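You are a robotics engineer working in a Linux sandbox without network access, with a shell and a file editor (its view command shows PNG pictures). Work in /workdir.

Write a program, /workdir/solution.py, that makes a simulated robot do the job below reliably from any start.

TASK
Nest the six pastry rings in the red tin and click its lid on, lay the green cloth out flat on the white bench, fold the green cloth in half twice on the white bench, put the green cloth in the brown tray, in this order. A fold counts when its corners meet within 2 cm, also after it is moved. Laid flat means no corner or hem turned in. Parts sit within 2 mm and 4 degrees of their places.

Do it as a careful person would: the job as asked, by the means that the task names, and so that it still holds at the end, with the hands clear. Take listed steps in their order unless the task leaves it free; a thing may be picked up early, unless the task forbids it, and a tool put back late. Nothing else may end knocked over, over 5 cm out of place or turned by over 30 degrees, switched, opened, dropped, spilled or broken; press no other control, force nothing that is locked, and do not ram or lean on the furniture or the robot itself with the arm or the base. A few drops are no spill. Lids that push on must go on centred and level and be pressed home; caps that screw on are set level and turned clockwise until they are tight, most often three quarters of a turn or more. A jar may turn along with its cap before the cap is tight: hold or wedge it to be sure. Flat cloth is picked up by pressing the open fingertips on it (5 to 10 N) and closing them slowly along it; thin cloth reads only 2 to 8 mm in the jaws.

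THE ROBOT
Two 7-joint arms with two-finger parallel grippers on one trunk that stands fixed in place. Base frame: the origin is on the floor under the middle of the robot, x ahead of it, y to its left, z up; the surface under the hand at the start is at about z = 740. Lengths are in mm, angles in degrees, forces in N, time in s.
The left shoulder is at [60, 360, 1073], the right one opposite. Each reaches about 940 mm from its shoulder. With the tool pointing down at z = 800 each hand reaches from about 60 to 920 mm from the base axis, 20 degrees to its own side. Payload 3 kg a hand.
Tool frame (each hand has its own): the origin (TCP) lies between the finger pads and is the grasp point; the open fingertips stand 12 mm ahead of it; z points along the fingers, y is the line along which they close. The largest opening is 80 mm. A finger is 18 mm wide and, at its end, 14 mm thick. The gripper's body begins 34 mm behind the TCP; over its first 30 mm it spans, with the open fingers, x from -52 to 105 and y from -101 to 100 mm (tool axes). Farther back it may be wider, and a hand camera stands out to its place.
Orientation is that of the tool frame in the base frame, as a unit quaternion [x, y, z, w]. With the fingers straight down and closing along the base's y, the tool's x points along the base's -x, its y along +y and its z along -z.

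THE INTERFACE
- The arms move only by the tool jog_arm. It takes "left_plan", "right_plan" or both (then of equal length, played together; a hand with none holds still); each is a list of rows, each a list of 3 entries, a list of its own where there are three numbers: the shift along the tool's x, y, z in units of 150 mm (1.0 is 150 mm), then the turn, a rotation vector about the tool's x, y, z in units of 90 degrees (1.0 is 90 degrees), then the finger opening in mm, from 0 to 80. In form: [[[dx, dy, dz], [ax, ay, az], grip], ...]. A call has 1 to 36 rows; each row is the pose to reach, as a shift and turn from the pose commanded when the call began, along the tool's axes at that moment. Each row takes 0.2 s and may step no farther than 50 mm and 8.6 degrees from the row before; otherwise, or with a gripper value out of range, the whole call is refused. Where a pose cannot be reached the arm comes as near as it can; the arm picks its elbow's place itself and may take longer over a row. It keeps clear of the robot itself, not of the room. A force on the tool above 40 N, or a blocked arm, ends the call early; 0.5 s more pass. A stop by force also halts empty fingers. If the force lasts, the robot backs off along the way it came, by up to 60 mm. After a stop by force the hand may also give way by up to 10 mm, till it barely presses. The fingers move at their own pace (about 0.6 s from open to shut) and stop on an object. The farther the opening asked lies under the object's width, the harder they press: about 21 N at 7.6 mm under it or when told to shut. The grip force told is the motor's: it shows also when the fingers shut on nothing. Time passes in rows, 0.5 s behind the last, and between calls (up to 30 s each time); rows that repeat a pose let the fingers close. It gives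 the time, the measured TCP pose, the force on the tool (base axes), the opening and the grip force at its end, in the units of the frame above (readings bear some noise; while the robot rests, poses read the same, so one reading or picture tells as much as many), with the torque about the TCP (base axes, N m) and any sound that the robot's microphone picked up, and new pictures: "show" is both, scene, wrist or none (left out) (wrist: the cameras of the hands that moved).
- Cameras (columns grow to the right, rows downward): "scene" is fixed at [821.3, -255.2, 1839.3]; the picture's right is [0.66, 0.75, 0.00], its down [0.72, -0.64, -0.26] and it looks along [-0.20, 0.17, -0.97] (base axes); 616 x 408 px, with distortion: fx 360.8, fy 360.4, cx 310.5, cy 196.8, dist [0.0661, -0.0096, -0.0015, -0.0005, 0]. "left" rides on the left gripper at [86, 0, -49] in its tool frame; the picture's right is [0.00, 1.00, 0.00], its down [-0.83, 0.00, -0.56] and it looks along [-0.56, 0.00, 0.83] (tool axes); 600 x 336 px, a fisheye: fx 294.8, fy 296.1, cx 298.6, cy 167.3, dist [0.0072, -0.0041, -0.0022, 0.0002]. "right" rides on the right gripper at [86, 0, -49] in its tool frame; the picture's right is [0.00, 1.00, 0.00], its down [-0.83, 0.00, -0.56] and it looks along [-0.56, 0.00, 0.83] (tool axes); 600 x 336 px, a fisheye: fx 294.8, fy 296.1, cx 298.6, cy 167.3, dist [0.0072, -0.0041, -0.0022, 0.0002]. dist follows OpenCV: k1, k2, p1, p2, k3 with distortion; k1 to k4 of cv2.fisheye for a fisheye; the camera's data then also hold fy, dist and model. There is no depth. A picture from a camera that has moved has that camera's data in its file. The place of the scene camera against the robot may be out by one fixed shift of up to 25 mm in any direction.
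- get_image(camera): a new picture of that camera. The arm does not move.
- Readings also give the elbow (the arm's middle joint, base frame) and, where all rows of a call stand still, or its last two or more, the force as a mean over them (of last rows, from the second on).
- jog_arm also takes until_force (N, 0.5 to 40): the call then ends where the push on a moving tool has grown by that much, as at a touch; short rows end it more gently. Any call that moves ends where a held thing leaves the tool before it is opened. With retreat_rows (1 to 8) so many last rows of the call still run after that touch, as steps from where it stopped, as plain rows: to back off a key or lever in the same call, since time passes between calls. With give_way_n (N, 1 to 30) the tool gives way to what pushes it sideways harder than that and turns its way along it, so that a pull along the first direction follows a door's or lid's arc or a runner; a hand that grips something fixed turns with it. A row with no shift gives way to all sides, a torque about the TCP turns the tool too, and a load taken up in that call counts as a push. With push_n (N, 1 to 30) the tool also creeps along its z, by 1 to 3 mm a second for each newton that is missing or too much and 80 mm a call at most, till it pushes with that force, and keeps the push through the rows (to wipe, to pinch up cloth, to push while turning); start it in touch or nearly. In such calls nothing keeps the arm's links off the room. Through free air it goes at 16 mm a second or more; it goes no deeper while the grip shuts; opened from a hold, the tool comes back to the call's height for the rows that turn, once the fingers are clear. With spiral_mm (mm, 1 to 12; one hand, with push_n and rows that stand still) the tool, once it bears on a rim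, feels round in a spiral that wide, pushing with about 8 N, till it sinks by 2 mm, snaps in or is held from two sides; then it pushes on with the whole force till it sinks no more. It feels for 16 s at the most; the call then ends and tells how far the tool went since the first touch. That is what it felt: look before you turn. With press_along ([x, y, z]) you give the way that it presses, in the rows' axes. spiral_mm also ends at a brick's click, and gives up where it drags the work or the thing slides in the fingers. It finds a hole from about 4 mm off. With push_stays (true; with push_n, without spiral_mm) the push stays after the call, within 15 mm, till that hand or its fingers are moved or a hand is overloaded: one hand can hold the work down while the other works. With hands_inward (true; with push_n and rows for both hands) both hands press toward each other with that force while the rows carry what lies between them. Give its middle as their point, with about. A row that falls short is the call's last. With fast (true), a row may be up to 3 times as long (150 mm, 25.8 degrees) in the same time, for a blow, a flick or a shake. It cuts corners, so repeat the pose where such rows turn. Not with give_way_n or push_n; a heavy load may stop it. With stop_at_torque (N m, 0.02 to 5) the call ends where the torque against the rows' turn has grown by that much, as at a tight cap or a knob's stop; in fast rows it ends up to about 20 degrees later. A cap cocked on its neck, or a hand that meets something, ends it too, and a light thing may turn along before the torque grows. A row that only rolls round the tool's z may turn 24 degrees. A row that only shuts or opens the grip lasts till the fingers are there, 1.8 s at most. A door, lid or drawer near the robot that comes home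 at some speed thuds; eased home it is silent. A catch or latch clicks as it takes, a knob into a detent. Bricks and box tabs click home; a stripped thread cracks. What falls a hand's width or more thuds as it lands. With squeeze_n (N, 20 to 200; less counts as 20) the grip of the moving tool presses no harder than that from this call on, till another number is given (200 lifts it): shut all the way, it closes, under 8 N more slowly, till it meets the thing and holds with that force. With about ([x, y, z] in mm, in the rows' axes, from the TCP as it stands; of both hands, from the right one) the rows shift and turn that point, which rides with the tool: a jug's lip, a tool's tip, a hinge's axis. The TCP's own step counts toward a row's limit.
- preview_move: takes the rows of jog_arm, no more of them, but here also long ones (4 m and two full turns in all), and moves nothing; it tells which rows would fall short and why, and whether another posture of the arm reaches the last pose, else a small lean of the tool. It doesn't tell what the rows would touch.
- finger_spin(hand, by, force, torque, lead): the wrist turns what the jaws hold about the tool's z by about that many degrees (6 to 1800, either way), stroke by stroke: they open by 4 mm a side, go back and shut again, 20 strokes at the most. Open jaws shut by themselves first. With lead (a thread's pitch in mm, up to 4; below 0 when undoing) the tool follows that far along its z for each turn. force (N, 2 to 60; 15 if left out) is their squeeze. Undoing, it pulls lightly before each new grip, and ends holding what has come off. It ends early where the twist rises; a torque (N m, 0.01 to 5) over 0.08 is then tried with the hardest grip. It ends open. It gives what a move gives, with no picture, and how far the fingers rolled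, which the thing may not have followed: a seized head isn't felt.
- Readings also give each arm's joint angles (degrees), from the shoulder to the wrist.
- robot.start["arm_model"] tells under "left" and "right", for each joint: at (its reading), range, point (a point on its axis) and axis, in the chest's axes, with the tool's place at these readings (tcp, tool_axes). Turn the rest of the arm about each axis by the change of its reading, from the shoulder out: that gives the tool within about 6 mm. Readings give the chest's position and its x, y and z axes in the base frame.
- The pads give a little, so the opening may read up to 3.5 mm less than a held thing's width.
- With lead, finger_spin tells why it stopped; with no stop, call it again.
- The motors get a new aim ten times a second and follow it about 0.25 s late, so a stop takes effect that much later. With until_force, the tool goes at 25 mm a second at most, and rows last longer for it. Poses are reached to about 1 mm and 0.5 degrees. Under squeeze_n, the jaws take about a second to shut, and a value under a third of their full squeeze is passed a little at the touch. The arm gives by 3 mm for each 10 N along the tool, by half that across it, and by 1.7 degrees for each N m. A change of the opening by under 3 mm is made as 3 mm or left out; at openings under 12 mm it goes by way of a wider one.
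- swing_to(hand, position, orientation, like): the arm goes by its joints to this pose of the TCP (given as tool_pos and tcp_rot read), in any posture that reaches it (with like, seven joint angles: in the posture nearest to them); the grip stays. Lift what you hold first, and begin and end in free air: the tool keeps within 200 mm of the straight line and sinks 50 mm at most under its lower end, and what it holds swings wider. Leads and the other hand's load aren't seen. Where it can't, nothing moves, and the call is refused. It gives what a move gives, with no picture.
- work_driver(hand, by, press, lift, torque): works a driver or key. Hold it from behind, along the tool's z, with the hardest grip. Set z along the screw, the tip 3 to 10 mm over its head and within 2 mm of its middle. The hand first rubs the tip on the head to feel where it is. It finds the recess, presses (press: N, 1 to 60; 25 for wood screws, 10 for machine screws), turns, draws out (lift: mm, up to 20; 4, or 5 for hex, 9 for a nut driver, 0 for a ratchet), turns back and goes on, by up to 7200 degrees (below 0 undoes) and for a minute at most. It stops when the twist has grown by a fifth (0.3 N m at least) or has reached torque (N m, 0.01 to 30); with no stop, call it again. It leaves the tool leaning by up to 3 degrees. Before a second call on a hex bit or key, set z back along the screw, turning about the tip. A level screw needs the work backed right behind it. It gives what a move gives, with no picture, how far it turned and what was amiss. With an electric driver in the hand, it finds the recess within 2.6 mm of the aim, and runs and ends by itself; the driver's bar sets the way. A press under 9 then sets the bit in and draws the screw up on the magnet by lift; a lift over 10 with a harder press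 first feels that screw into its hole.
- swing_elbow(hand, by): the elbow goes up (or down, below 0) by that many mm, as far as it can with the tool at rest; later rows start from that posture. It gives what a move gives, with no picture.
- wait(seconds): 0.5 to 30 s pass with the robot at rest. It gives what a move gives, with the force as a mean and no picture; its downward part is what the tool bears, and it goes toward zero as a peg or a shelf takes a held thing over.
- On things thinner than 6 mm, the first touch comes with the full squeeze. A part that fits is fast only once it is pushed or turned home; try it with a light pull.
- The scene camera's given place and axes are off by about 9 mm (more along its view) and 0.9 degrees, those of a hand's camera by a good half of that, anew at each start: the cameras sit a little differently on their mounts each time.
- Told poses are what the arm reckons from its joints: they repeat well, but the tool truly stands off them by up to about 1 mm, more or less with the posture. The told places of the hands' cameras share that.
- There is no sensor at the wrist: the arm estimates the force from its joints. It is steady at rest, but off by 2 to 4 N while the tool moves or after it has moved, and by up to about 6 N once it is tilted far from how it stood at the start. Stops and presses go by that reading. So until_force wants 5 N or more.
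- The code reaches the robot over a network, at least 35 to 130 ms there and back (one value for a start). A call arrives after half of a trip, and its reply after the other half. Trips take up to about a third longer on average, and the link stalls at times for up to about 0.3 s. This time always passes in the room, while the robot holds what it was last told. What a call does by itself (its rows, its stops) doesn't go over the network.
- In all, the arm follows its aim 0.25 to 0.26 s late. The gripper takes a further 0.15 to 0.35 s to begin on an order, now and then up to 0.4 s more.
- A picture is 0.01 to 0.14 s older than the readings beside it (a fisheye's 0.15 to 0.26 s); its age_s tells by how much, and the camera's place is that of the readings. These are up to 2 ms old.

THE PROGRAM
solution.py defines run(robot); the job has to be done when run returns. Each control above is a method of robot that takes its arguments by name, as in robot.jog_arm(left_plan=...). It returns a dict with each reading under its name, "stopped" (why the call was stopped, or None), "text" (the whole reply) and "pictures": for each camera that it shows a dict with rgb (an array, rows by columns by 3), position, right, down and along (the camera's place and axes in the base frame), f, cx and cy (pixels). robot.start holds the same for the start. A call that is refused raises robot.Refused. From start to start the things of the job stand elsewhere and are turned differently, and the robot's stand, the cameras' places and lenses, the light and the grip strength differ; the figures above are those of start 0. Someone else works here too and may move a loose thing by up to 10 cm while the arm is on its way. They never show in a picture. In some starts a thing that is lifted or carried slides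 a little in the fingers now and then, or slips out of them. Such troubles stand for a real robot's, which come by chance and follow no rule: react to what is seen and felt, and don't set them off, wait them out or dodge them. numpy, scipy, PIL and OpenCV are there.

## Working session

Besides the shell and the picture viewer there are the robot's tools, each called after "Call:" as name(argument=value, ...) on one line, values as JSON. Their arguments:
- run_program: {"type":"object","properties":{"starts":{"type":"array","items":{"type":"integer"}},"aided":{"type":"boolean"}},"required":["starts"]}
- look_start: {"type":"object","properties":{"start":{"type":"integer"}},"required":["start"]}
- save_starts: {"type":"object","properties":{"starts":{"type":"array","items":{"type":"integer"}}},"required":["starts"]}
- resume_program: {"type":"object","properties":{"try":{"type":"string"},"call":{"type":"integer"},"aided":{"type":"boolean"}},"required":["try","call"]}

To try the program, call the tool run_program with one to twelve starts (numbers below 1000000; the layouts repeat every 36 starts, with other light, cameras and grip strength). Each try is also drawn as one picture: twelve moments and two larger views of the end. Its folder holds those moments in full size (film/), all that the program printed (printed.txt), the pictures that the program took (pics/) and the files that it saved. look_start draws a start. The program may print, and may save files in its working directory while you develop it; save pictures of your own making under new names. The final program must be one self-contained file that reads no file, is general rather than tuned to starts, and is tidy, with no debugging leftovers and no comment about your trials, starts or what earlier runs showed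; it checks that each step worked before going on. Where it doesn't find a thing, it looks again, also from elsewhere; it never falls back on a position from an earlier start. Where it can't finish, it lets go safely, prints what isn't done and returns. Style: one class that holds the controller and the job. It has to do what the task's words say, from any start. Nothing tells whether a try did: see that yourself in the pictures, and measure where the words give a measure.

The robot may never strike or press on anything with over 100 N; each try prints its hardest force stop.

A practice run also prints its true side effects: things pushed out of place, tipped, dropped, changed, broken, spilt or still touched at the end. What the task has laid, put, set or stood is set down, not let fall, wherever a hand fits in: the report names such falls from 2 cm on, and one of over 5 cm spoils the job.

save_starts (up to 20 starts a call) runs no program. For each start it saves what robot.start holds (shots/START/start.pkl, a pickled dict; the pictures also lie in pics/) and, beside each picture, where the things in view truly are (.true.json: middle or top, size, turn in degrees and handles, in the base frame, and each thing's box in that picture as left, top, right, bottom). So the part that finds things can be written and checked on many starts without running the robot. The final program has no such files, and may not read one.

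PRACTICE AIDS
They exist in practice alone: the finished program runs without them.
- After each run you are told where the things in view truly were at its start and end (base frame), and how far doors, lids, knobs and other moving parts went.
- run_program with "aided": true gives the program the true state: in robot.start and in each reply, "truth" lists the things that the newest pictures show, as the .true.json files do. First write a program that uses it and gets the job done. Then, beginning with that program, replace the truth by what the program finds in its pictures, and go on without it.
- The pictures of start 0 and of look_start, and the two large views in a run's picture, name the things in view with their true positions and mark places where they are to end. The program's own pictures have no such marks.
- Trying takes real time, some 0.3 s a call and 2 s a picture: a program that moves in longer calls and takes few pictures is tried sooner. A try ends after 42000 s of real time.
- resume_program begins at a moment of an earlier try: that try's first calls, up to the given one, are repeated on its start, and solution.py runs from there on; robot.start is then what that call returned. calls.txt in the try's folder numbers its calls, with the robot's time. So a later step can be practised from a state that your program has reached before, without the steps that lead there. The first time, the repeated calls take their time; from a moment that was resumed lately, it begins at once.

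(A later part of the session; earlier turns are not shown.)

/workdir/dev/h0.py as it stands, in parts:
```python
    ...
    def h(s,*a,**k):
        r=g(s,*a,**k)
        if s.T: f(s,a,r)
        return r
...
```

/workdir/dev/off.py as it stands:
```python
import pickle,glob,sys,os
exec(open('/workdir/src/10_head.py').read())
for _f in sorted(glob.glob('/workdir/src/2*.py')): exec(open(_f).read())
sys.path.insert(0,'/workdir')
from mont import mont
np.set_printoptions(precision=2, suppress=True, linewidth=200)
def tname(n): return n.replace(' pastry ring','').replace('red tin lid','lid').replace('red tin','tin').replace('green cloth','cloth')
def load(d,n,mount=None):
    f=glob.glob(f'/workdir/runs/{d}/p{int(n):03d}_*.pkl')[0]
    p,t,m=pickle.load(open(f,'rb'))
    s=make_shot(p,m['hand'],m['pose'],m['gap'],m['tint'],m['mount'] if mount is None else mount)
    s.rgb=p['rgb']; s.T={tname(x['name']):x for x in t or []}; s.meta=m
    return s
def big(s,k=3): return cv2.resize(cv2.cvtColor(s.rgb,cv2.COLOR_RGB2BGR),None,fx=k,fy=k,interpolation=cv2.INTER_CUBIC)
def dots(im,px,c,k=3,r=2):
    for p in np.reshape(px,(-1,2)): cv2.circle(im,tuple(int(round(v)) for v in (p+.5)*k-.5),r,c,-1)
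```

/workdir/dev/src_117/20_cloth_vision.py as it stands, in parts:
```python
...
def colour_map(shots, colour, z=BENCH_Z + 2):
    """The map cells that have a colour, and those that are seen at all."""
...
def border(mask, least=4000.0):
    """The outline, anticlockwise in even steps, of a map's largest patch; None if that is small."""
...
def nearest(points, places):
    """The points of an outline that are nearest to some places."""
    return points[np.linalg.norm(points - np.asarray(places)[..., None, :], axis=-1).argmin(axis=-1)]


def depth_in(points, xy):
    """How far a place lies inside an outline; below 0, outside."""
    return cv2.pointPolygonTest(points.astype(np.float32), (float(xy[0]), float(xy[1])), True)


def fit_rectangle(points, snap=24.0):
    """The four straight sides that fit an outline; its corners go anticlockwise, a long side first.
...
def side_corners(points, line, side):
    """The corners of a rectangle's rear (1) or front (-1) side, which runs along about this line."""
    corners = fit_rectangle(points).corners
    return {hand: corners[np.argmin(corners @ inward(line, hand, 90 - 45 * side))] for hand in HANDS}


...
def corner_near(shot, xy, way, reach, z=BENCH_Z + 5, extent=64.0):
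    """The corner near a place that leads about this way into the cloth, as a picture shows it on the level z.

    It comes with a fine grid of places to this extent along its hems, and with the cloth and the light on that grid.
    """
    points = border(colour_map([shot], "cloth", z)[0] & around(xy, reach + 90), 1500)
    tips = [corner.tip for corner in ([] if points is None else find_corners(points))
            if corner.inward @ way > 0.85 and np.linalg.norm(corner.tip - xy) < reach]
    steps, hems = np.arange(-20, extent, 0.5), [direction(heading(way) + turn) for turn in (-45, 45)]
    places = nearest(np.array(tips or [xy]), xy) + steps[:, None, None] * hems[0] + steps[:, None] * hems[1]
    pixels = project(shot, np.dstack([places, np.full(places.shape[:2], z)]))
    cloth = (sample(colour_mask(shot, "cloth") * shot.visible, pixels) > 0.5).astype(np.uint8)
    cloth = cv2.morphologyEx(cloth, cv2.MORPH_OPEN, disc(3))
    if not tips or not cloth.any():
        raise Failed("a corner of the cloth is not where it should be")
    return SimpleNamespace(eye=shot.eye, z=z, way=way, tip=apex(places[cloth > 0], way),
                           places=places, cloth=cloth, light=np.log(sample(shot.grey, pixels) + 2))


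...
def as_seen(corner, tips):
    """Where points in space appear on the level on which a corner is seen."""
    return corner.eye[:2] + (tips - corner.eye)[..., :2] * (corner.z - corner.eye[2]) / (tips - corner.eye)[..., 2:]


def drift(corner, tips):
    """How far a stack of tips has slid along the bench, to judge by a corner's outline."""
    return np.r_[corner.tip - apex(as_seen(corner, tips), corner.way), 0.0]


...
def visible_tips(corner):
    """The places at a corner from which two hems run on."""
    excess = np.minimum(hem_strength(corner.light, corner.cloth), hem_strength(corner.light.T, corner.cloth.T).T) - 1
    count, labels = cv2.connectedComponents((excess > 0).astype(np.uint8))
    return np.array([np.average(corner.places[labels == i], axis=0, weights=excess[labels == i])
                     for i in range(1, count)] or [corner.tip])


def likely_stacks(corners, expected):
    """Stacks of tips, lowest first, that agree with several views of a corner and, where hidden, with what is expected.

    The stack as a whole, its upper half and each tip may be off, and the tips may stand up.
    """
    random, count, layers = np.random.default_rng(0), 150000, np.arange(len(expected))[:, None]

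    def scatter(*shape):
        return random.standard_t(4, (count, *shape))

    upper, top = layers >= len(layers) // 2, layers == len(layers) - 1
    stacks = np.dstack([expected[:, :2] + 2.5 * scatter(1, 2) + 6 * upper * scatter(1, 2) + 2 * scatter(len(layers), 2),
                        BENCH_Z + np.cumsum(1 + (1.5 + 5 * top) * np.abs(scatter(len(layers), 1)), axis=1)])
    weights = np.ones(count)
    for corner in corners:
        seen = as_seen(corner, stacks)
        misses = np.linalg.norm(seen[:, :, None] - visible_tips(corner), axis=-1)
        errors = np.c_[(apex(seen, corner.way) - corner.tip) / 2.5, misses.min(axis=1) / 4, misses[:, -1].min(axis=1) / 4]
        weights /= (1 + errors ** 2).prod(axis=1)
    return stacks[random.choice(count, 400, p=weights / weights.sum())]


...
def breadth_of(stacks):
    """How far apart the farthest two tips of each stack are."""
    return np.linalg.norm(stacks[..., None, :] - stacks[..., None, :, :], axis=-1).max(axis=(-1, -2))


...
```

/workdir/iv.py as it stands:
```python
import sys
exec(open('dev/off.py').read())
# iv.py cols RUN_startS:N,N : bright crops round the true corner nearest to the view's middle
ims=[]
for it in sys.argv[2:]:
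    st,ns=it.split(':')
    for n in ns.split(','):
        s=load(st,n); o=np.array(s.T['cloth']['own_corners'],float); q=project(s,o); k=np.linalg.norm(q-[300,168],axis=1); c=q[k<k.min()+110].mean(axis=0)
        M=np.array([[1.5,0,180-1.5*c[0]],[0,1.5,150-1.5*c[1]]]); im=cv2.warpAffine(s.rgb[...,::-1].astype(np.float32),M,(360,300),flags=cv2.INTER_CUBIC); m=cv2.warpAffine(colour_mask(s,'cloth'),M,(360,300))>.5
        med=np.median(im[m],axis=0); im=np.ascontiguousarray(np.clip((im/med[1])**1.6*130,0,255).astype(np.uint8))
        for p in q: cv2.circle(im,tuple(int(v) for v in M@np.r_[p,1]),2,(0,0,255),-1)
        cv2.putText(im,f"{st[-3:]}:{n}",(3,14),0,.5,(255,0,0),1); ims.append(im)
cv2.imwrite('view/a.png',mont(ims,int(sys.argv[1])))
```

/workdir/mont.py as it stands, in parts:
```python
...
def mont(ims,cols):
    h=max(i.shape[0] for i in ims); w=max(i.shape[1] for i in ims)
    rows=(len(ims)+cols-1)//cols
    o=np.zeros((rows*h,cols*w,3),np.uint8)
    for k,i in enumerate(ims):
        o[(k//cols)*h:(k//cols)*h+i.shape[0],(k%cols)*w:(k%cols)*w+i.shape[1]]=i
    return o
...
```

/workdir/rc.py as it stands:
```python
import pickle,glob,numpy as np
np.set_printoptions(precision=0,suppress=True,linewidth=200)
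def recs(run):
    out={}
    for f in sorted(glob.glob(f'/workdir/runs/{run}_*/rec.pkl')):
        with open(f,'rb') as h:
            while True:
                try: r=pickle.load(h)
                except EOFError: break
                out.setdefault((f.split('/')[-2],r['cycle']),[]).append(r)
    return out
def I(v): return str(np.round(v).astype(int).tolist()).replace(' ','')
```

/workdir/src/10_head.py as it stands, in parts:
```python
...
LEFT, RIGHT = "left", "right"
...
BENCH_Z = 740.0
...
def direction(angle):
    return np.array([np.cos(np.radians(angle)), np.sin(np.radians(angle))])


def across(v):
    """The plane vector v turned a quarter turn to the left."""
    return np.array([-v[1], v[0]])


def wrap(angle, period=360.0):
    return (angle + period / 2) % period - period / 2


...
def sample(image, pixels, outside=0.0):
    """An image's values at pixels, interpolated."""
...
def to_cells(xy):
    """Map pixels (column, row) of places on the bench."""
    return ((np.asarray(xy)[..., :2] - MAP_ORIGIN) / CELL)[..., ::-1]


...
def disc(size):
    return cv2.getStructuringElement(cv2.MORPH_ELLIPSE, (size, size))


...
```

```bash
cd /workdir; cat > /tmp/f.py <<'E'
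exec(open('/workdir/dev/off.py').read())
from rc import recs,I
import time
def slid(shots, points, onward, tips, z=BENCH_Z+3,zone=150):
    seen=[]
    for shot in shots:
        mask,view=colour_map([shot],'cloth',z); e=border(mask)
        seen.append(e[sample(cv2.erode(view.astype(np.uint8),disc(9)).astype(np.float32),to_cells(e))>.5])
    seen=np.vstack([e[np.linalg.norm(e-s.eye[:2],axis=1)<380] for e,s in zip(seen,shots)])
    front=np.percentile(seen@onward,92); seen=seen[seen@onward>front-zone][::3]
    start=(front-np.percentile(points@onward,90))*onward
    pivot=np.mean(tips,axis=0)
    def moved(xy,p): return pivot+(xy-pivot)@np.array([direction(p[2]),direction(p[2]+90)])+p[:2]
    def back(xy,p): return moved(xy-p[:2],np.r_[0,0,-p[2]])
    def res(p):
        q=back(seen,p); return (q-nearest(points,q)).ravel()
    def res(p): return [depth_in(points,xy) for xy in back(seen,p)]
    p=np.r_[start,0.]
    p=least_squares(lambda q:res(q+p-100),np.full(3,100.),diff_step=2e-3,loss='soft_l1',f_scale=2).x+p-100
    return moved(np.array(tips),p),np.median(np.abs(res(p))),p
E=[]
for run in ('112','117'):
  for k,rs in recs(run).items():
    g=lambda kind:[r for r in rs if r['kind']==kind and r.get('number')==0]
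    if not g('folded'): continue
    ins=[r for r in rs if r['kind']=='inspect'][:2]; f=g('follow')[1]; u=g('folded')[0]['onward']; M=np.array([u,across(u)])
    shots=[load(k[0],n) for n in (f['n']-1,f['n'])]; P=ins[0]['points']
    box=fit_rectangle(P,snap=0).corners; tips=[r['mean'][0,:2] for r in ins]; tips+=[nearest(box,t) for t in tips]
    t0=time.time(); est,m,p=slid(shots,P,u,tips); tr=np.array([f['true'][n][:2] for n in 'LlLl']); t00=np.array([ins[0]['true'][n] for n in 'Ll'])
    e=(est-tr)@M.T; e0=np.array([r['mean'][0] for r in ins])-t00; E.append(e)
    print(k[0][:3],k[0][-3:],'tips',I(e[:2]),'box',I(e[2:]),'insp',I(np.c_[e0[:,:2]@M.T,e0[:,2]]),'z',I(t00[:,2]-740),f'{m:.1f} {p[2]:.1f} {time.time()-t0:.1f}')
print(np.mean(E,0).ravel(),np.std(E,0).ravel())
E
python3 /tmp/f.py
```

```text
112 110 tips [[-9,9],[-1,6]] box [[-8,0],[0,3]] insp [[1,-1,1],[-1,-1,1]] z [1,1] 1.0 2.7 0.1
112 125 tips [[0,2],[5,15]] box [[2,11],[5,17]] insp [[0,0,1],[1,-2,9]] z [1,1] 2.5 0.2 0.1
112 125 tips [[-1,3],[5,1]] box [[2,6],[6,-2]] insp [[0,-1,-1],[0,-1,1]] z [9,2] 1.4 2.5 0.1
112 130 tips [[2,1],[1,-2]] box [[0,5],[1,-3]] insp [[1,0,1],[0,0,-1]] z [1,6] 1.1 0.3 0.1
112 133 tips [[-7,0],[-2,0]] box [[-7,8],[5,7]] insp [[-2,0,-3],[2,1,2]] z [8,2] 1.3 -1.3 0.1
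112 134 tips [[-3,4],[1,1]] box [[3,10],[2,4]] insp [[1,2,-5],[1,1,-1]] z [13,4] 1.3 4.0 0.1
112 134 tips [[-2,5],[3,1]] box [[6,5],[0,1]] insp [[1,1,-4],[0,0,-1]] z [12,4] 1.4 3.1 0.1
112 134 tips [[-6,3],[12,-2]] box [[-7,10],[19,-3]] insp [[-1,1,-2],[11,-3,-14]] z [6,19] 1.3 3.8 0.1
112 136 tips [[0,4],[0,1]] box [[3,0],[-2,0]] insp [[1,-1,1],[0,-1,0]] z [2,4] 1.1 -0.1 0.1
112 136 tips [[1,1],[7,-4]] box [[-3,3],[10,-9]] insp [[1,-1,2],[5,-5,-9]] z [1,12] 1.1 -0.8 0.1
112 138 tips [[-4,4],[-2,1]] box [[-3,-4],[-2,3]] insp [[0,1,-1],[2,1,1]] z [4,1] 1.2 2.4 0.1
112 138 tips [[0,6],[1,-2]] box [[4,11],[-3,9]] insp [[6,5,-12],[1,1,-1]] z [16,4] 1.8 -0.1 0.1
112 138 tips [[-2,3],[-1,-1]] box [[2,7],[-3,-2]] insp [[4,2,-10],[0,0,1]] z [15,1] 1.3 -0.8 0.1
112 139 tips [[2,1],[-2,-3]] box [[4,10],[1,9]] insp [[5,2,-13],[-1,0,2]] z [17,1] 1.4 0.4 0.1
112 139 tips [[-3,2],[-1,-3]] box [[-3,2],[-3,-4]] insp [[0,0,-2],[0,0,2]] z [7,1] 1.3 1.9 0.1
112 141 tips [[-2,0],[-1,1]] box [[-5,8],[0,3]] insp [[0,0,0],[1,0,-2]] z [4,9] 1.8 -1.2 0.1
112 141 tips [[-2,9],[-1,2]] box [[-2,9],[0,-3]] insp [[2,3,-7],[1,0,-1]] z [16,12] 1.5 -1.1 0.1
112 143 tips [[-5,-1],[1,-6]] box [[-2,-1],[1,2]] insp [[0,0,-1],[0,-1,-1]] z [6,9] 1.1 -1.0 0.1
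117 144 tips [[-3,5],[3,7]] box [[-1,-10],[7,1]] insp [[2,0,4],[3,1,2]] z [0,1] 1.4 4.4 0.1
117 147 tips [[-2,0],[0,-1]] box [[-3,-6],[-1,1]] insp [[0,-1,-2],[0,-1,2]] z [7,1] 1.2 0.0 0.1
117 148 tips [[-4,4],[-3,0]] box [[-6,2],[-2,1]] insp [[-1,1,-2],[0,0,1]] z [10,1] 1.3 2.3 0.1
117 150 tips [[-6,7],[8,2]] box [[-4,10],[17,0]] insp [[2,3,-7],[4,2,-1]] z [17,6] 1.4 2.0 0.1
117 152 tips [[-2,4],[1,3]] box [[-1,-3],[1,-4]] insp [[1,0,2],[1,0,-2]] z [1,13] 1.5 1.1 0.1
117 153 tips [[-1,3],[4,-6]] box [[-3,7],[5,-7]] insp [[0,2,-1],[5,-3,-8]] z [8,11] 1.1 -3.3 0.1
117 154 tips [[-8,7],[2,12]] box [[-1,1],[-3,-4]] insp [[-1,0,1],[-2,-4,2]] z [1,1] 1.7 1.1 0.1
117 157 tips [[-3,6],[-9,6]] box [[-4,0],[3,0]] insp [[1,0,0],[14,-6,7]] z [6,1] 1.2 1.1 0.1
117 165 tips [[3,2],[-1,0]] box [[-1,-7],[-2,-2]] insp [[0,-1,2],[0,0,-1]] z [1,5] 1.8 -0.4 0.1
117 173 tips [[-5,-1],[10,-8]] box [[-3,0],[13,-7]] insp [[-1,-1,-2],[14,-7,3]] z [7,1] 1.8 -0.4 0.1
[-3.  3.  1.  1. -1.  3.  3.  0.] [3. 3. 4. 5. 4. 6. 6. 5.]
```

```bash
cd /workdir; cat > /tmp/f.py <<'E'
exec(open('/workdir/dev/off.py').read())
from rc import recs,I
import time
def outline(shots,z):
    mask,view=colour_map(shots,'cloth',z); e=border(mask)
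    return e[sample(cv2.erode(view.astype(np.uint8),disc(9)).astype(np.float32),to_cells(e))>.5]
def slid(shots, points, onward, tips, z,zone,far,loss):
    if far: seen=np.vstack([e[np.linalg.norm(e-s.eye[:2],axis=1)<far] for s in shots for e in [outline([s],BENCH_Z+z)]])
    else: seen=outline(shots,BENCH_Z+z)
    front=np.percentile(seen@onward,92); seen=seen[seen@onward>front-zone][::3]
    pivot=np.mean(tips,axis=0)
    def moved(xy,p): return pivot+(xy-pivot)@np.array([direction(p[2]),direction(p[2]+90)])+p[:2]
    p=np.r_[(front-np.percentile(points@onward,90))*onward,0.]
    for _ in range(40):
        m=points[np.linalg.norm(moved(points,p)[::2]-seen[:,None],axis=2).argmin(axis=1)*2]
        break
    def res(p): return [depth_in(points,xy) for xy in moved(seen-p[:2],np.r_[0,0,-p[2]])]
    p=least_squares(lambda q:res(q+p-100),np.full(3,100.),diff_step=2e-3,loss=loss,f_scale=3).x+p-100
    return moved(np.array(tips),p)
D=[]
for run in ('112','117'):
  for k,rs in recs(run).items():
    g=lambda kind:[r for r in rs if r['kind']==kind and r.get('number')==0]
    if not g('folded'): continue
    ins=[r for r in rs if r['kind']=='inspect'][:2]; f=g('follow')[1]; u=g('folded')[0]['onward']
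    D.append(([load(k[0],n) for n in (f['n']-1,f['n'])],ins[0]['points'],u,[ins[0]['true'][n][:2] for n in 'Ll'],np.array([f['true'][n][:2] for n in 'Ll'])))
for a in ((3,150,380,'soft_l1'),(3,150,0,'soft_l1'),(3,200,0,'soft_l1'),(3,100,0,'soft_l1'),(3,200,380,'soft_l1'),(3,200,900,'soft_l1'),(1,200,0,'soft_l1'),(5,200,0,'soft_l1'),(3,200,0,'linear'),(3,200,0,'cauchy')):
    E=np.array([(slid(*d[:4],*a)-d[4])@np.array([d[2],across(d[2])]).T for d in D]); print(a,np.round(E.mean(0).ravel(),1).tolist(),np.round(E.std(0).ravel(),1).tolist(),I(np.abs(E).max(0).ravel()))
E
python3 /tmp/f.py
```

```text
(3, 150, 380, 'soft_l1') [-3.5, 3.0, -0.7, 1.7] [2.7, 2.6, 4.7, 5.1] [9,10,22,16]
(3, 150, 0, 'soft_l1') [-2.4, 2.0, -1.8, 0.6] [2.3, 2.7, 4.7, 4.9] [6,5,24,16]
(3, 200, 0, 'soft_l1') [-2.2, 2.1, -1.9, 0.8] [2.3, 2.6, 4.7, 5.1] [6,6,24,17]
(3, 100, 0, 'soft_l1') [-2.6, 1.6, -1.6, 0.2] [2.5, 2.8, 4.8, 4.8] [7,6,24,15]
(3, 200, 380, 'soft_l1') [-2.9, 3.0, -1.2, 1.8] [2.6, 2.5, 4.8, 5.1] [7,9,23,17]
(3, 200, 900, 'soft_l1') [10.2, 7.4, 15.4, 7.0] [65.4, 27.2, 87.6, 31.5] [350,148,470,168]
(1, 200, 0, 'soft_l1') [0.5, 2.3, 0.8, 1.0] [2.3, 2.5, 4.6, 5.1] [6,6,21,17]
(5, 200, 0, 'soft_l1') [-5.1, 2.5, -4.6, 1.3] [2.5, 2.9, 5.0, 5.0] [9,8,28,17]
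(3, 200, 0, 'linear') [-1.5, 1.7, -2.4, 0.5] [2.4, 2.6, 4.7, 4.8] [6,6,24,16]
(3, 200, 0, 'cauchy') [-2.7, 2.3, -1.6, 1.0] [2.4, 2.8, 4.8, 5.3] [7,7,24,18]
```

```bash
cd /workdir; cat > /tmp/g.py <<'E'
exec(open('/workdir/dev/off.py').read())
from rc import recs,I
for run in ('112','117'):
  for k,rs in recs(run).items():
    for r in rs:
        if r['kind']=='inspect' and len(r['mean'])>1:
            t=np.array([r['true'][n] for n in ('LTtl' if r['side']>0 else 'lt')[:len(r['mean'])]])
            print(k[0][:3],k[0][-3:],r['n'],len(t),r['side'],f"true {breadth_of(t):.0f} est {np.median(r['breadths']):.0f} P {np.mean(r['breadths']<20):.2f}",I(t-np.r_[t[0,:2],740]),I(r['mean']-np.r_[t[0,:2],740]))
E
python3 /tmp/g.py
```

```text
112 110 119 2 1 true 138 est 12 P 0.95 [[0,0,1],[-9,-138,7]] [[-2,-11,2],[0,0,4]]
112 110 122 2 -1 true 112 est 7 P 1.00 [[0,0,1],[-4,-112,8]] [[-4,0,2],[0,0,4]]
112 110 135 4 1 true 151 est 48 P 0.00 [[0,0,1],[-27,-135,-37],[-30,-137,-44],[90,-59,5]] [[7,-11,2],[4,0,5],[13,-28,7],[36,-35,10]]
112 125 83 2 1 true 138 est 5 P 0.99 [[0,0,1],[1,-138,5]] [[1,-2,2],[0,0,4]]
112 125 86 2 -1 true 118 est 8 P 1.00 [[0,0,1],[6,-118,4]] [[-1,-5,2],[0,0,4]]
112 125 99 4 1 true 208 est 16 P 0.82 [[0,0,1],[-6,-138,7],[41,-203,16],[123,-41,4]] [[7,-5,2],[2,-2,4],[-1,-1,6],[11,-6,10]]
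112 125 164 2 1 true 107 est 7 P 1.00 [[0,0,9],[-15,-106,3]] [[3,-1,3],[1,1,7]]
112 125 167 2 -1 true 115 est 6 P 1.00 [[0,0,3],[-5,-115,6]] [[-2,-1,2],[0,0,5]]
112 125 180 4 1 true 148 est 38 P 0.00 [[0,0,8],[-14,-109,3],[76,-115,34],[78,7,8]] [[4,0,3],[-1,0,5],[16,2,7],[36,3,11]]
112 130 113 2 1 true 100 est 54 P 0.00 [[0,0,1],[6,-99,11]] [[0,1,2],[-5,-53,11]]
112 130 116 2 -1 true 98 est 51 P 0.00 [[0,0,7],[-20,-96,7]] [[0,0,2],[-9,-49,13]]
112 133 118 2 1 true 136 est 7 P 1.00 [[0,0,10],[-19,-134,18]] [[1,-5,2],[-1,-2,7]]
112 133 121 2 -1 true 92 est 52 P 0.00 [[0,0,1],[-18,-90,6]] [[-5,-1,2],[-18,-49,9]]
112 134 94 2 1 true 98 est 8 P 0.84 [[0,0,13],[-22,-95,19]] [[-1,1,2],[-2,-8,8]]
112 134 97 2 -1 true 132 est 55 P 0.00 [[0,0,4],[-25,-129,10]] [[-3,0,2],[-17,-52,8]]
112 134 138 2 1 true 77 est 56 P 0.00 [[0,0,13],[5,-76,24]] [[-1,2,2],[-16,-50,9]]
112 134 141 2 -1 true 93 est 51 P 0.00 [[0,0,1],[-12,-92,10]] [[-3,0,2],[-13,-49,10]]
112 134 187 2 1 true 45 est 46 P 0.01 [[0,0,6],[33,-31,4]] [[-1,-1,4],[1,-40,9]]
112 134 190 2 -1 true 80 est 48 P 0.00 [[0,0,19],[-21,-77,22]] [[6,8,2],[-3,-41,9]]
112 136 90 2 1 true 99 est 53 P 0.01 [[0,0,2],[-1,-97,21]] [[1,0,2],[-6,-52,9]]
112 136 93 2 -1 true 73 est 44 P 0.20 [[0,0,6],[-6,-72,15]] [[-1,0,3],[-7,-34,8]]
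112 136 137 2 1 true 85 est 6 P 1.00 [[0,0,1],[14,-82,16]] [[2,0,2],[1,0,5]]
112 136 140 2 -1 true 61 est 37 P 0.00 [[0,0,12],[7,-61,9]] [[3,5,2],[4,-33,5]]
112 138 87 2 1 true 127 est 10 P 0.98 [[0,0,3],[25,-124,9]] [[7,-2,2],[-1,1,5]]
112 138 90 2 -1 true 91 est 46 P 0.30 [[0,0,1],[21,-88,10]] [[-2,-5,2],[0,-27,7]]
112 138 139 2 1 true 70 est 41 P 0.00 [[0,0,16],[-7,-69,5]] [[-4,7,3],[-8,-34,8]]
112 138 142 2 -1 true 106 est 10 P 0.77 [[0,0,2],[0,-106,7]] [[-1,-4,2],[-2,-11,6]]
112 139 91 2 1 true 104 est 64 P 0.08 [[0,0,16],[-21,-102,8]] [[1,6,2],[-13,-51,8]]
112 139 94 2 -1 true 138 est 9 P 1.00 [[0,0,1],[-6,-138,6]] [[-4,-7,2],[0,-1,5]]
112 139 153 2 1 true 139 est 6 P 1.00 [[0,0,6],[2,-139,9]] [[2,-3,2],[0,0,5]]
112 139 156 2 -1 true 90 est 49 P 0.04 [[0,0,1],[-3,-90,5]] [[-2,0,2],[-6,-47,10]]
112 141 100 2 1 true 108 est 7 P 1.00 [[0,0,4],[-5,-107,19]] [[1,-4,2],[0,1,5]]
112 141 103 2 -1 true 130 est 9 P 1.00 [[0,0,11],[-12,-129,10]] [[-4,-3,3],[0,0,9]]
112 141 116 4 1 true 161 est 57 P 0.00 [[0,0,3],[-17,-106,20],[25,-157,28],[62,-55,46]] [[6,-4,1],[1,0,4],[34,-6,7],[56,-10,12]]
112 141 156 2 1 true 112 est 10 P 1.00 [[0,0,17],[-13,-111,21]] [[-4,0,3],[-2,3,10]]
112 141 159 2 -1 true 122 est 11 P 0.99 [[0,0,11],[-16,-121,12]] [[-5,-3,3],[-1,0,11]]
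112 141 172 4 1 true 126 est 20 P 0.53 [[0,0,9],[-21,-115,5],[-38,-120,1],[-17,-6,11]] [[-8,-4,3],[-11,0,5],[-17,-3,8],[-2,-3,12]]
112 143 104 2 1 true 110 est 6 P 1.00 [[0,0,5],[5,-110,4]] [[4,-1,2],[0,0,5]]
112 143 107 2 -1 true 95 est 17 P 0.54 [[0,0,11],[-9,-94,20]] [[-1,-19,4],[1,-5,10]]
112 143 120 4 1 true 150 est 57 P 0.00 [[0,0,4],[7,-111,6],[43,-96,40],[113,-5,12]] [[8,0,3],[0,-2,5],[39,3,9],[56,-3,11]]
117 144 98 2 1 true 11 est 10 P 1.00 [[0,0,-4],[3,-9,1]] [[-1,-1,2],[1,-6,4]]
117 144 101 2 -1 true 17 est 15 P 0.99 [[0,0,1],[-15,-2,9]] [[-3,2,2],[-13,1,7]]
117 144 114 4 1 true 27 est 19 P 0.59 [[0,0,1],[1,-11,4],[-12,-18,-7],[-5,-10,18]] [[-1,1,2],[-4,-5,4],[-12,-11,6],[-6,-8,13]]
117 147 81 2 1 true 3 est 7 P 1.00 [[0,0,4],[1,-3,5]] [[1,-5,2],[1,-1,5]]
117 147 84 2 -1 true 9 est 7 P 1.00 [[0,0,1],[-6,0,8]] [[-2,0,2],[-4,-1,7]]
117 147 97 4 1 true 30 est 24 P 0.10 [[0,0,2],[-1,-5,3],[4,5,7],[20,5,22]] [[9,-1,2],[4,2,5],[7,4,7],[23,4,15]]
117 148 82 2 1 true 23 est 14 P 0.98 [[0,0,7],[-4,-22,3]] [[-4,-14,2],[-2,0,5]]
117 148 85 2 -1 true 17 est 17 P 0.95 [[0,0,1],[-13,-10,4]] [[-5,1,2],[-9,-5,7]]
117 148 98 4 1 true 33 est 25 P 0.33 [[0,0,5],[-3,-23,2],[-24,-22,2],[-21,-17,14]] [[-5,-14,2],[-8,-3,5],[-26,-20,7],[-19,-13,12]]
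117 150 94 2 1 true 53 est 11 P 0.99 [[0,0,16],[-19,-48,5]] [[-2,1,3],[-5,-1,10]]
117 150 97 2 -1 true 28 est 26 P 0.00 [[0,0,7],[-27,6,10]] [[-4,7,3],[-28,6,11]]
117 150 110 4 1 true 56 est 34 P 0.07 [[0,0,7],[-17,-53,1],[-22,-9,3],[-35,-17,11]] [[-7,-3,2],[-18,-4,4],[-27,-14,6],[-35,-14,10]]
117 152 98 2 1 true 10 est 7 P 0.99 [[0,0,1],[9,3,5]] [[3,-1,2],[3,2,6]]
117 152 101 2 -1 true 68 est 60 P 0.00 [[0,0,1],[9,-66,14]] [[8,-1,2],[7,-61,12]]
117 153 111 2 1 true 9 est 8 P 1.00 [[0,0,6],[-3,-8,3]] [[-2,0,3],[-2,-3,8]]
117 153 114 2 -1 true 7 est 9 P 1.00 [[0,0,11],[-3,6,11]] [[5,6,2],[-1,3,6]]
117 154 92 2 1 true 13 est 12 P 1.00 [[0,0,2],[-2,-13,2]] [[1,0,2],[0,-11,5]]
117 154 95 2 -1 true 11 est 7 P 1.00 [[0,0,1],[-7,-3,9]] [[-2,0,2],[-5,-2,6]]
117 154 108 4 1 true 19 est 17 P 0.80 [[0,0,1],[-12,-14,2],[-5,-6,4],[0,-4,12]] [[-1,0,2],[-8,-13,4],[-10,-9,6],[1,-5,11]]
117 157 86 2 1 true 19 est 16 P 0.97 [[0,0,3],[12,-9,14]] [[0,-1,2],[10,-6,12]]
117 157 89 2 -1 true 25 est 22 P 0.06 [[0,0,1],[2,-24,6]] [[0,-1,2],[1,-22,5]]
117 157 102 4 1 true 36 est 28 P 0.00 [[0,0,4],[11,-9,9],[-12,-18,1],[12,-2,22]] [[-2,-1,3],[3,-6,5],[-7,-17,7],[14,-1,14]]
117 165 98 2 1 true 6 est 17 P 0.99 [[0,0,1],[1,6,1]] [[-3,-7,2],[0,7,4]]
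117 165 101 2 -1 true 33 est 12 P 0.97 [[0,0,7],[-20,26,4]] [[-8,10,2],[0,1,6]]
117 165 114 4 1 true 24 est 27 P 0.00 [[0,0,1],[-5,6,1],[-1,12,12],[11,-6,15]] [[0,-7,2],[-3,11,6],[-13,-10,8],[12,-6,15]]
117 173 124 2 1 true 9 est 8 P 1.00 [[0,0,5],[8,-3,5]] [[7,-2,2],[1,0,5]]
117 173 127 2 -1 true 22 est 13 P 0.98 [[0,0,1],[4,19,11]] [[13,13,3],[5,17,10]]
117 173 140 4 1 true 28 est 19 P 0.53 [[0,0,3],[-3,-5,4],[-11,6,7],[2,-13,23]] [[2,1,3],[-9,2,5],[-11,-2,8],[-4,-7,14]]
```

```bash
cd /workdir; python3 iv.py 6 117_start148:80,81,82 117_start150:92,93,94 117_start144:112,113,114 117_start173:138,139,140 117_start165:99,100,101 117_start173:125,126,127 117_start147:95,96,97 117_start154:106,107,108
```

```text
/workdir/iv.py:10: RuntimeWarning: invalid value encountered in power
  med=np.median(im[m],axis=0); im=np.ascontiguousarray(np.clip((im/med[1])**1.6*130,0,255).astype(np.uint8))
/workdir/iv.py:10: RuntimeWarning: invalid value encountered in cast
  med=np.median(im[m],axis=0); im=np.ascontiguousarray(np.clip((im/med[1])**1.6*130,0,255).astype(np.uint8))
```

View /workdir/view/a.png

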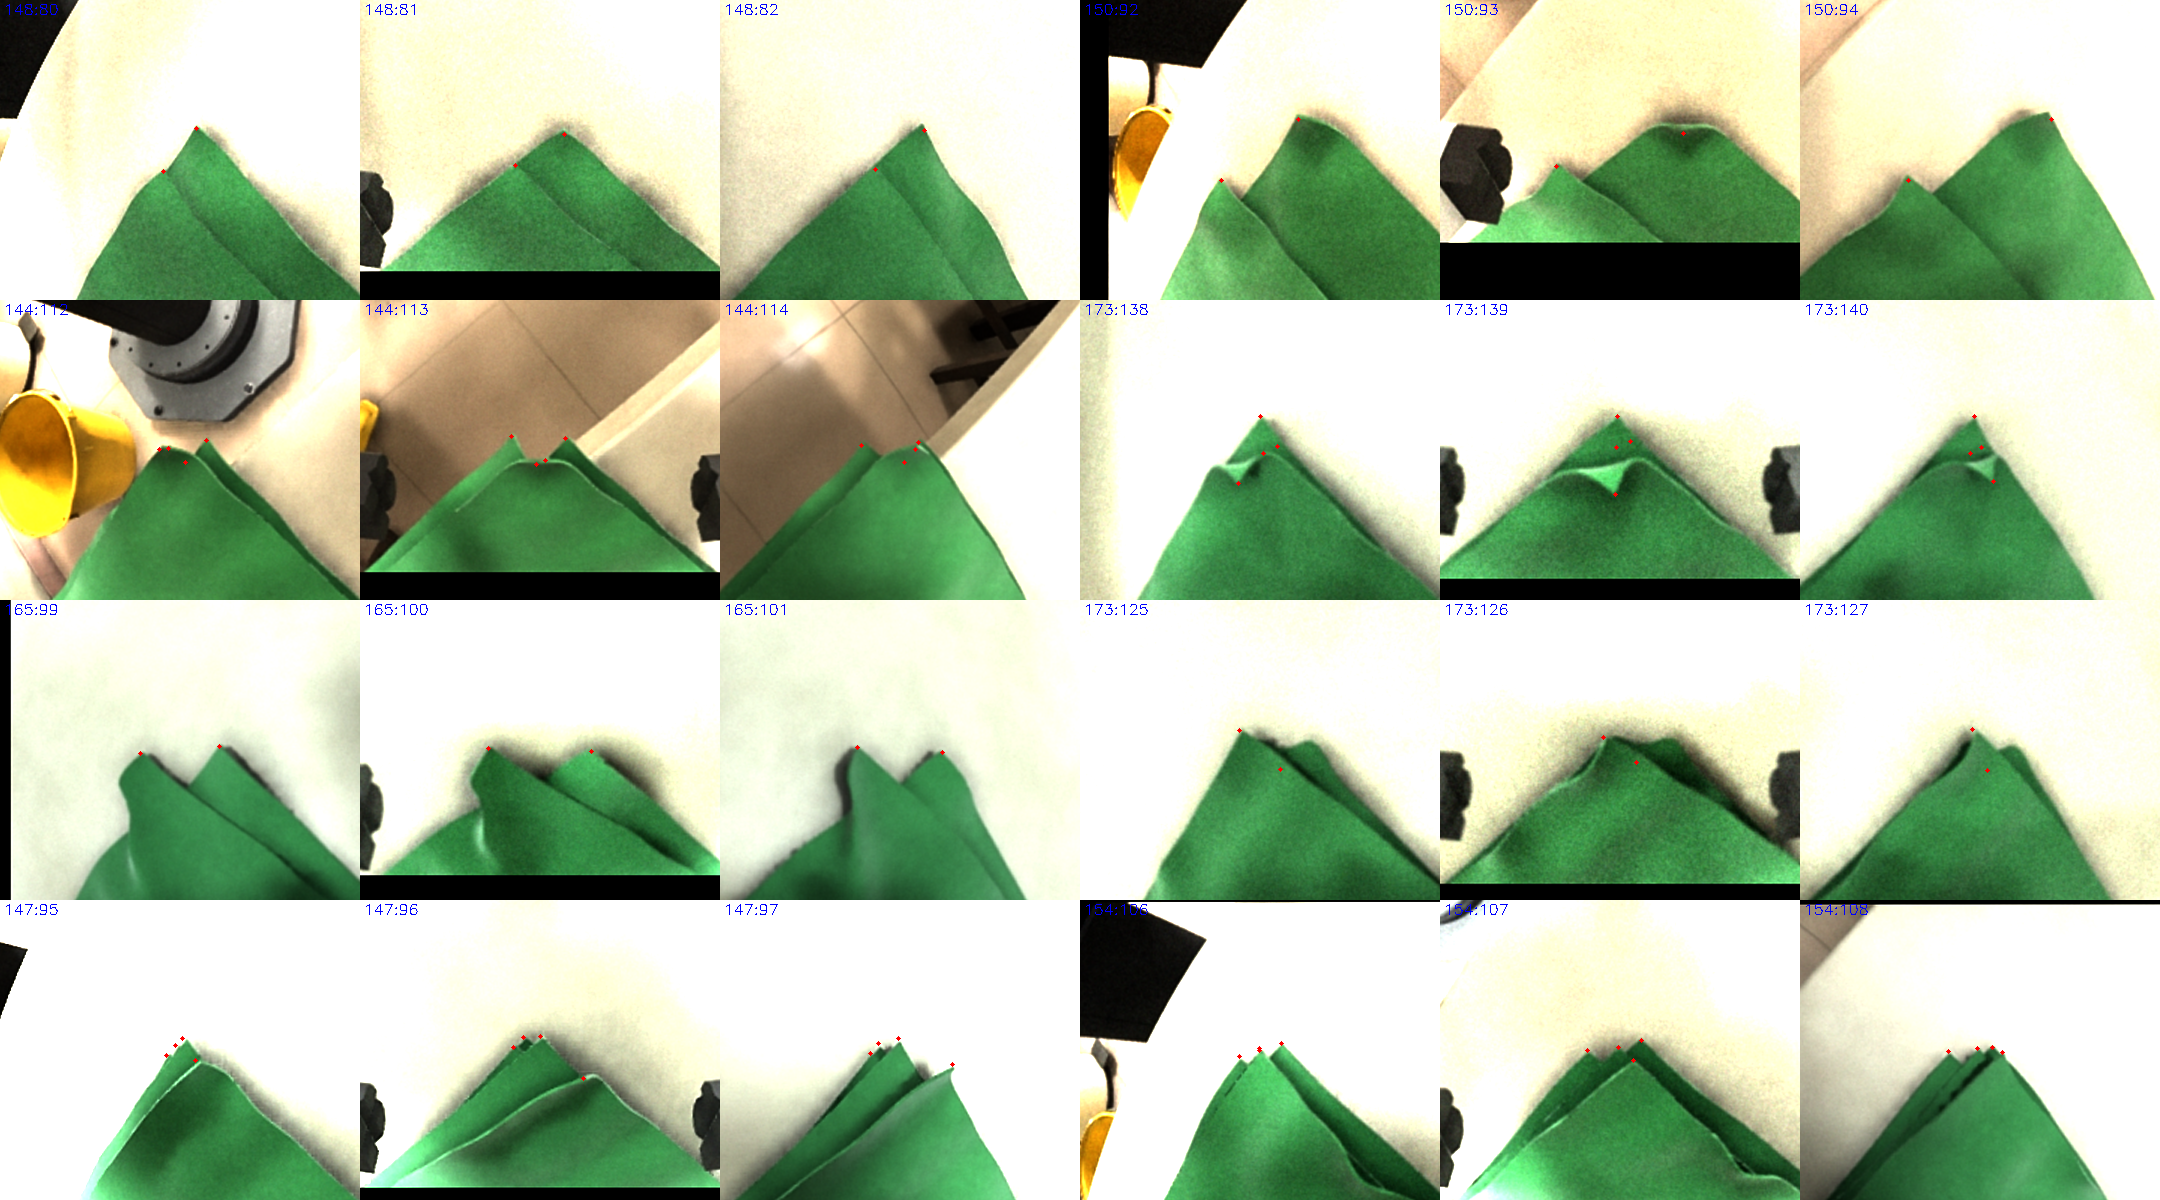

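```bash
cd /workdir; cat > /tmp/h.py <<'E'
exec(open('/workdir/dev/off.py').read())
from rc import recs,I
def cases(runs=('117',),least=2):
  for run in runs:
    for k,rs in recs(run).items():
      for r in rs:
        if r['kind']=='inspect' and len(r['mean'])>=least:
            t=np.array([r['true'][n] for n in ('LTtl' if r['side']>0 else 'lt')[:len(r['mean'])]])
            points,side=r['points'],r['side']; tip=side_corners(points,90.,side)[LEFT]; yaw=wrap(fit_rectangle(points).axis,90)-90+45*side
            yield SimpleNamespace(name=f"{k[0][-3:]}:{r['n']}",true=t,tip=tip,way=direction(yaw),shots=[load(k[0],n) for n in range(r['n']-2,r['n']+1)],expected=r['expected'],points=points,side=side)
def show(cs,cols=9):
    ims=[]
    for c in cs:
        for k in c.corners:
            l=k.light; d=(l-np.median(l[k.cloth>0]))*400+128; im=cv2.cvtColor(np.clip(d,0,255).astype(np.uint8),cv2.COLOR_GRAY2BGR); im[k.cloth==0]=(255,230,200)
            A=np.linalg.inv(np.array([k.places[0,1]-k.places[0,0],k.places[1,0]-k.places[0,0]]))
            for p in as_seen(k,c.true): cv2.circle(im,tuple(int(v) for v in (p-k.places[0,0])@A),2,(0,0,255),-1)
            for p in visible_tips(k): cv2.circle(im,tuple(int(v) for v in (p-k.places[0,0])@A),6,(0,160,0),1)
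            im=np.ascontiguousarray(im[30:240,30:240]); cv2.putText(im,c.name,(3,12),0,.4,(255,0,0),1); ims.append(im)
    cv2.imwrite('/workdir/view/a.png',mont(ims,cols))
E
sed -i 's/np.arange(-20, extent, 0.5)/np.arange(-44, extent, 0.5)/' src/20_cloth_vision.py
cat > /tmp/i.py <<'E'
exec(open('/tmp/h.py').read())
cs=list(cases())
for c in cs:
    c.corners=[corner_near(s,c.tip,c.way,35,extent=112) for s in c.shots]
    m=drift(c.corners[0],c.expected); st=likely_stacks(c.corners,c.expected+m*(np.linalg.norm(m)>25)); b=breadth_of(st)
    print(c.name,f"{breadth_of(c.true):.0f}/{np.median(b):.0f}/{np.mean(b<20):.1f}",end='  ')
show([c for c in cs if len(c.true)==4 or breadth_of(c.true)>16])
E
python3 /tmp/i.py
```

```text
144:98 11/10/1.0  144:101 17/15/1.0  144:114 27/22/0.3  147:81 3/7/1.0  147:84 9/7/1.0  147:97 30/23/0.1  148:82 23/14/1.0  148:85 17/17/1.0  148:98 33/26/0.0  150:94 53/55/0.0  150:97 28/26/0.0  150:110 56/34/0.1  152:98 10/7/1.0  152:101 68/60/0.0  153:111 9/8/1.0  153:114 7/9/1.0  154:92 13/12/1.0  154:95 11/7/1.0  154:108 19/17/0.8  157:86 19/16/1.0  157:89 25/22/0.1  157:102 36/28/0.0  165:98 6/17/1.0  165:101 33/25/0.1  165:114 24/27/0.0  173:124 9/8/1.0  173:127 22/13/1.0  173:140 28/19/0.5  
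```

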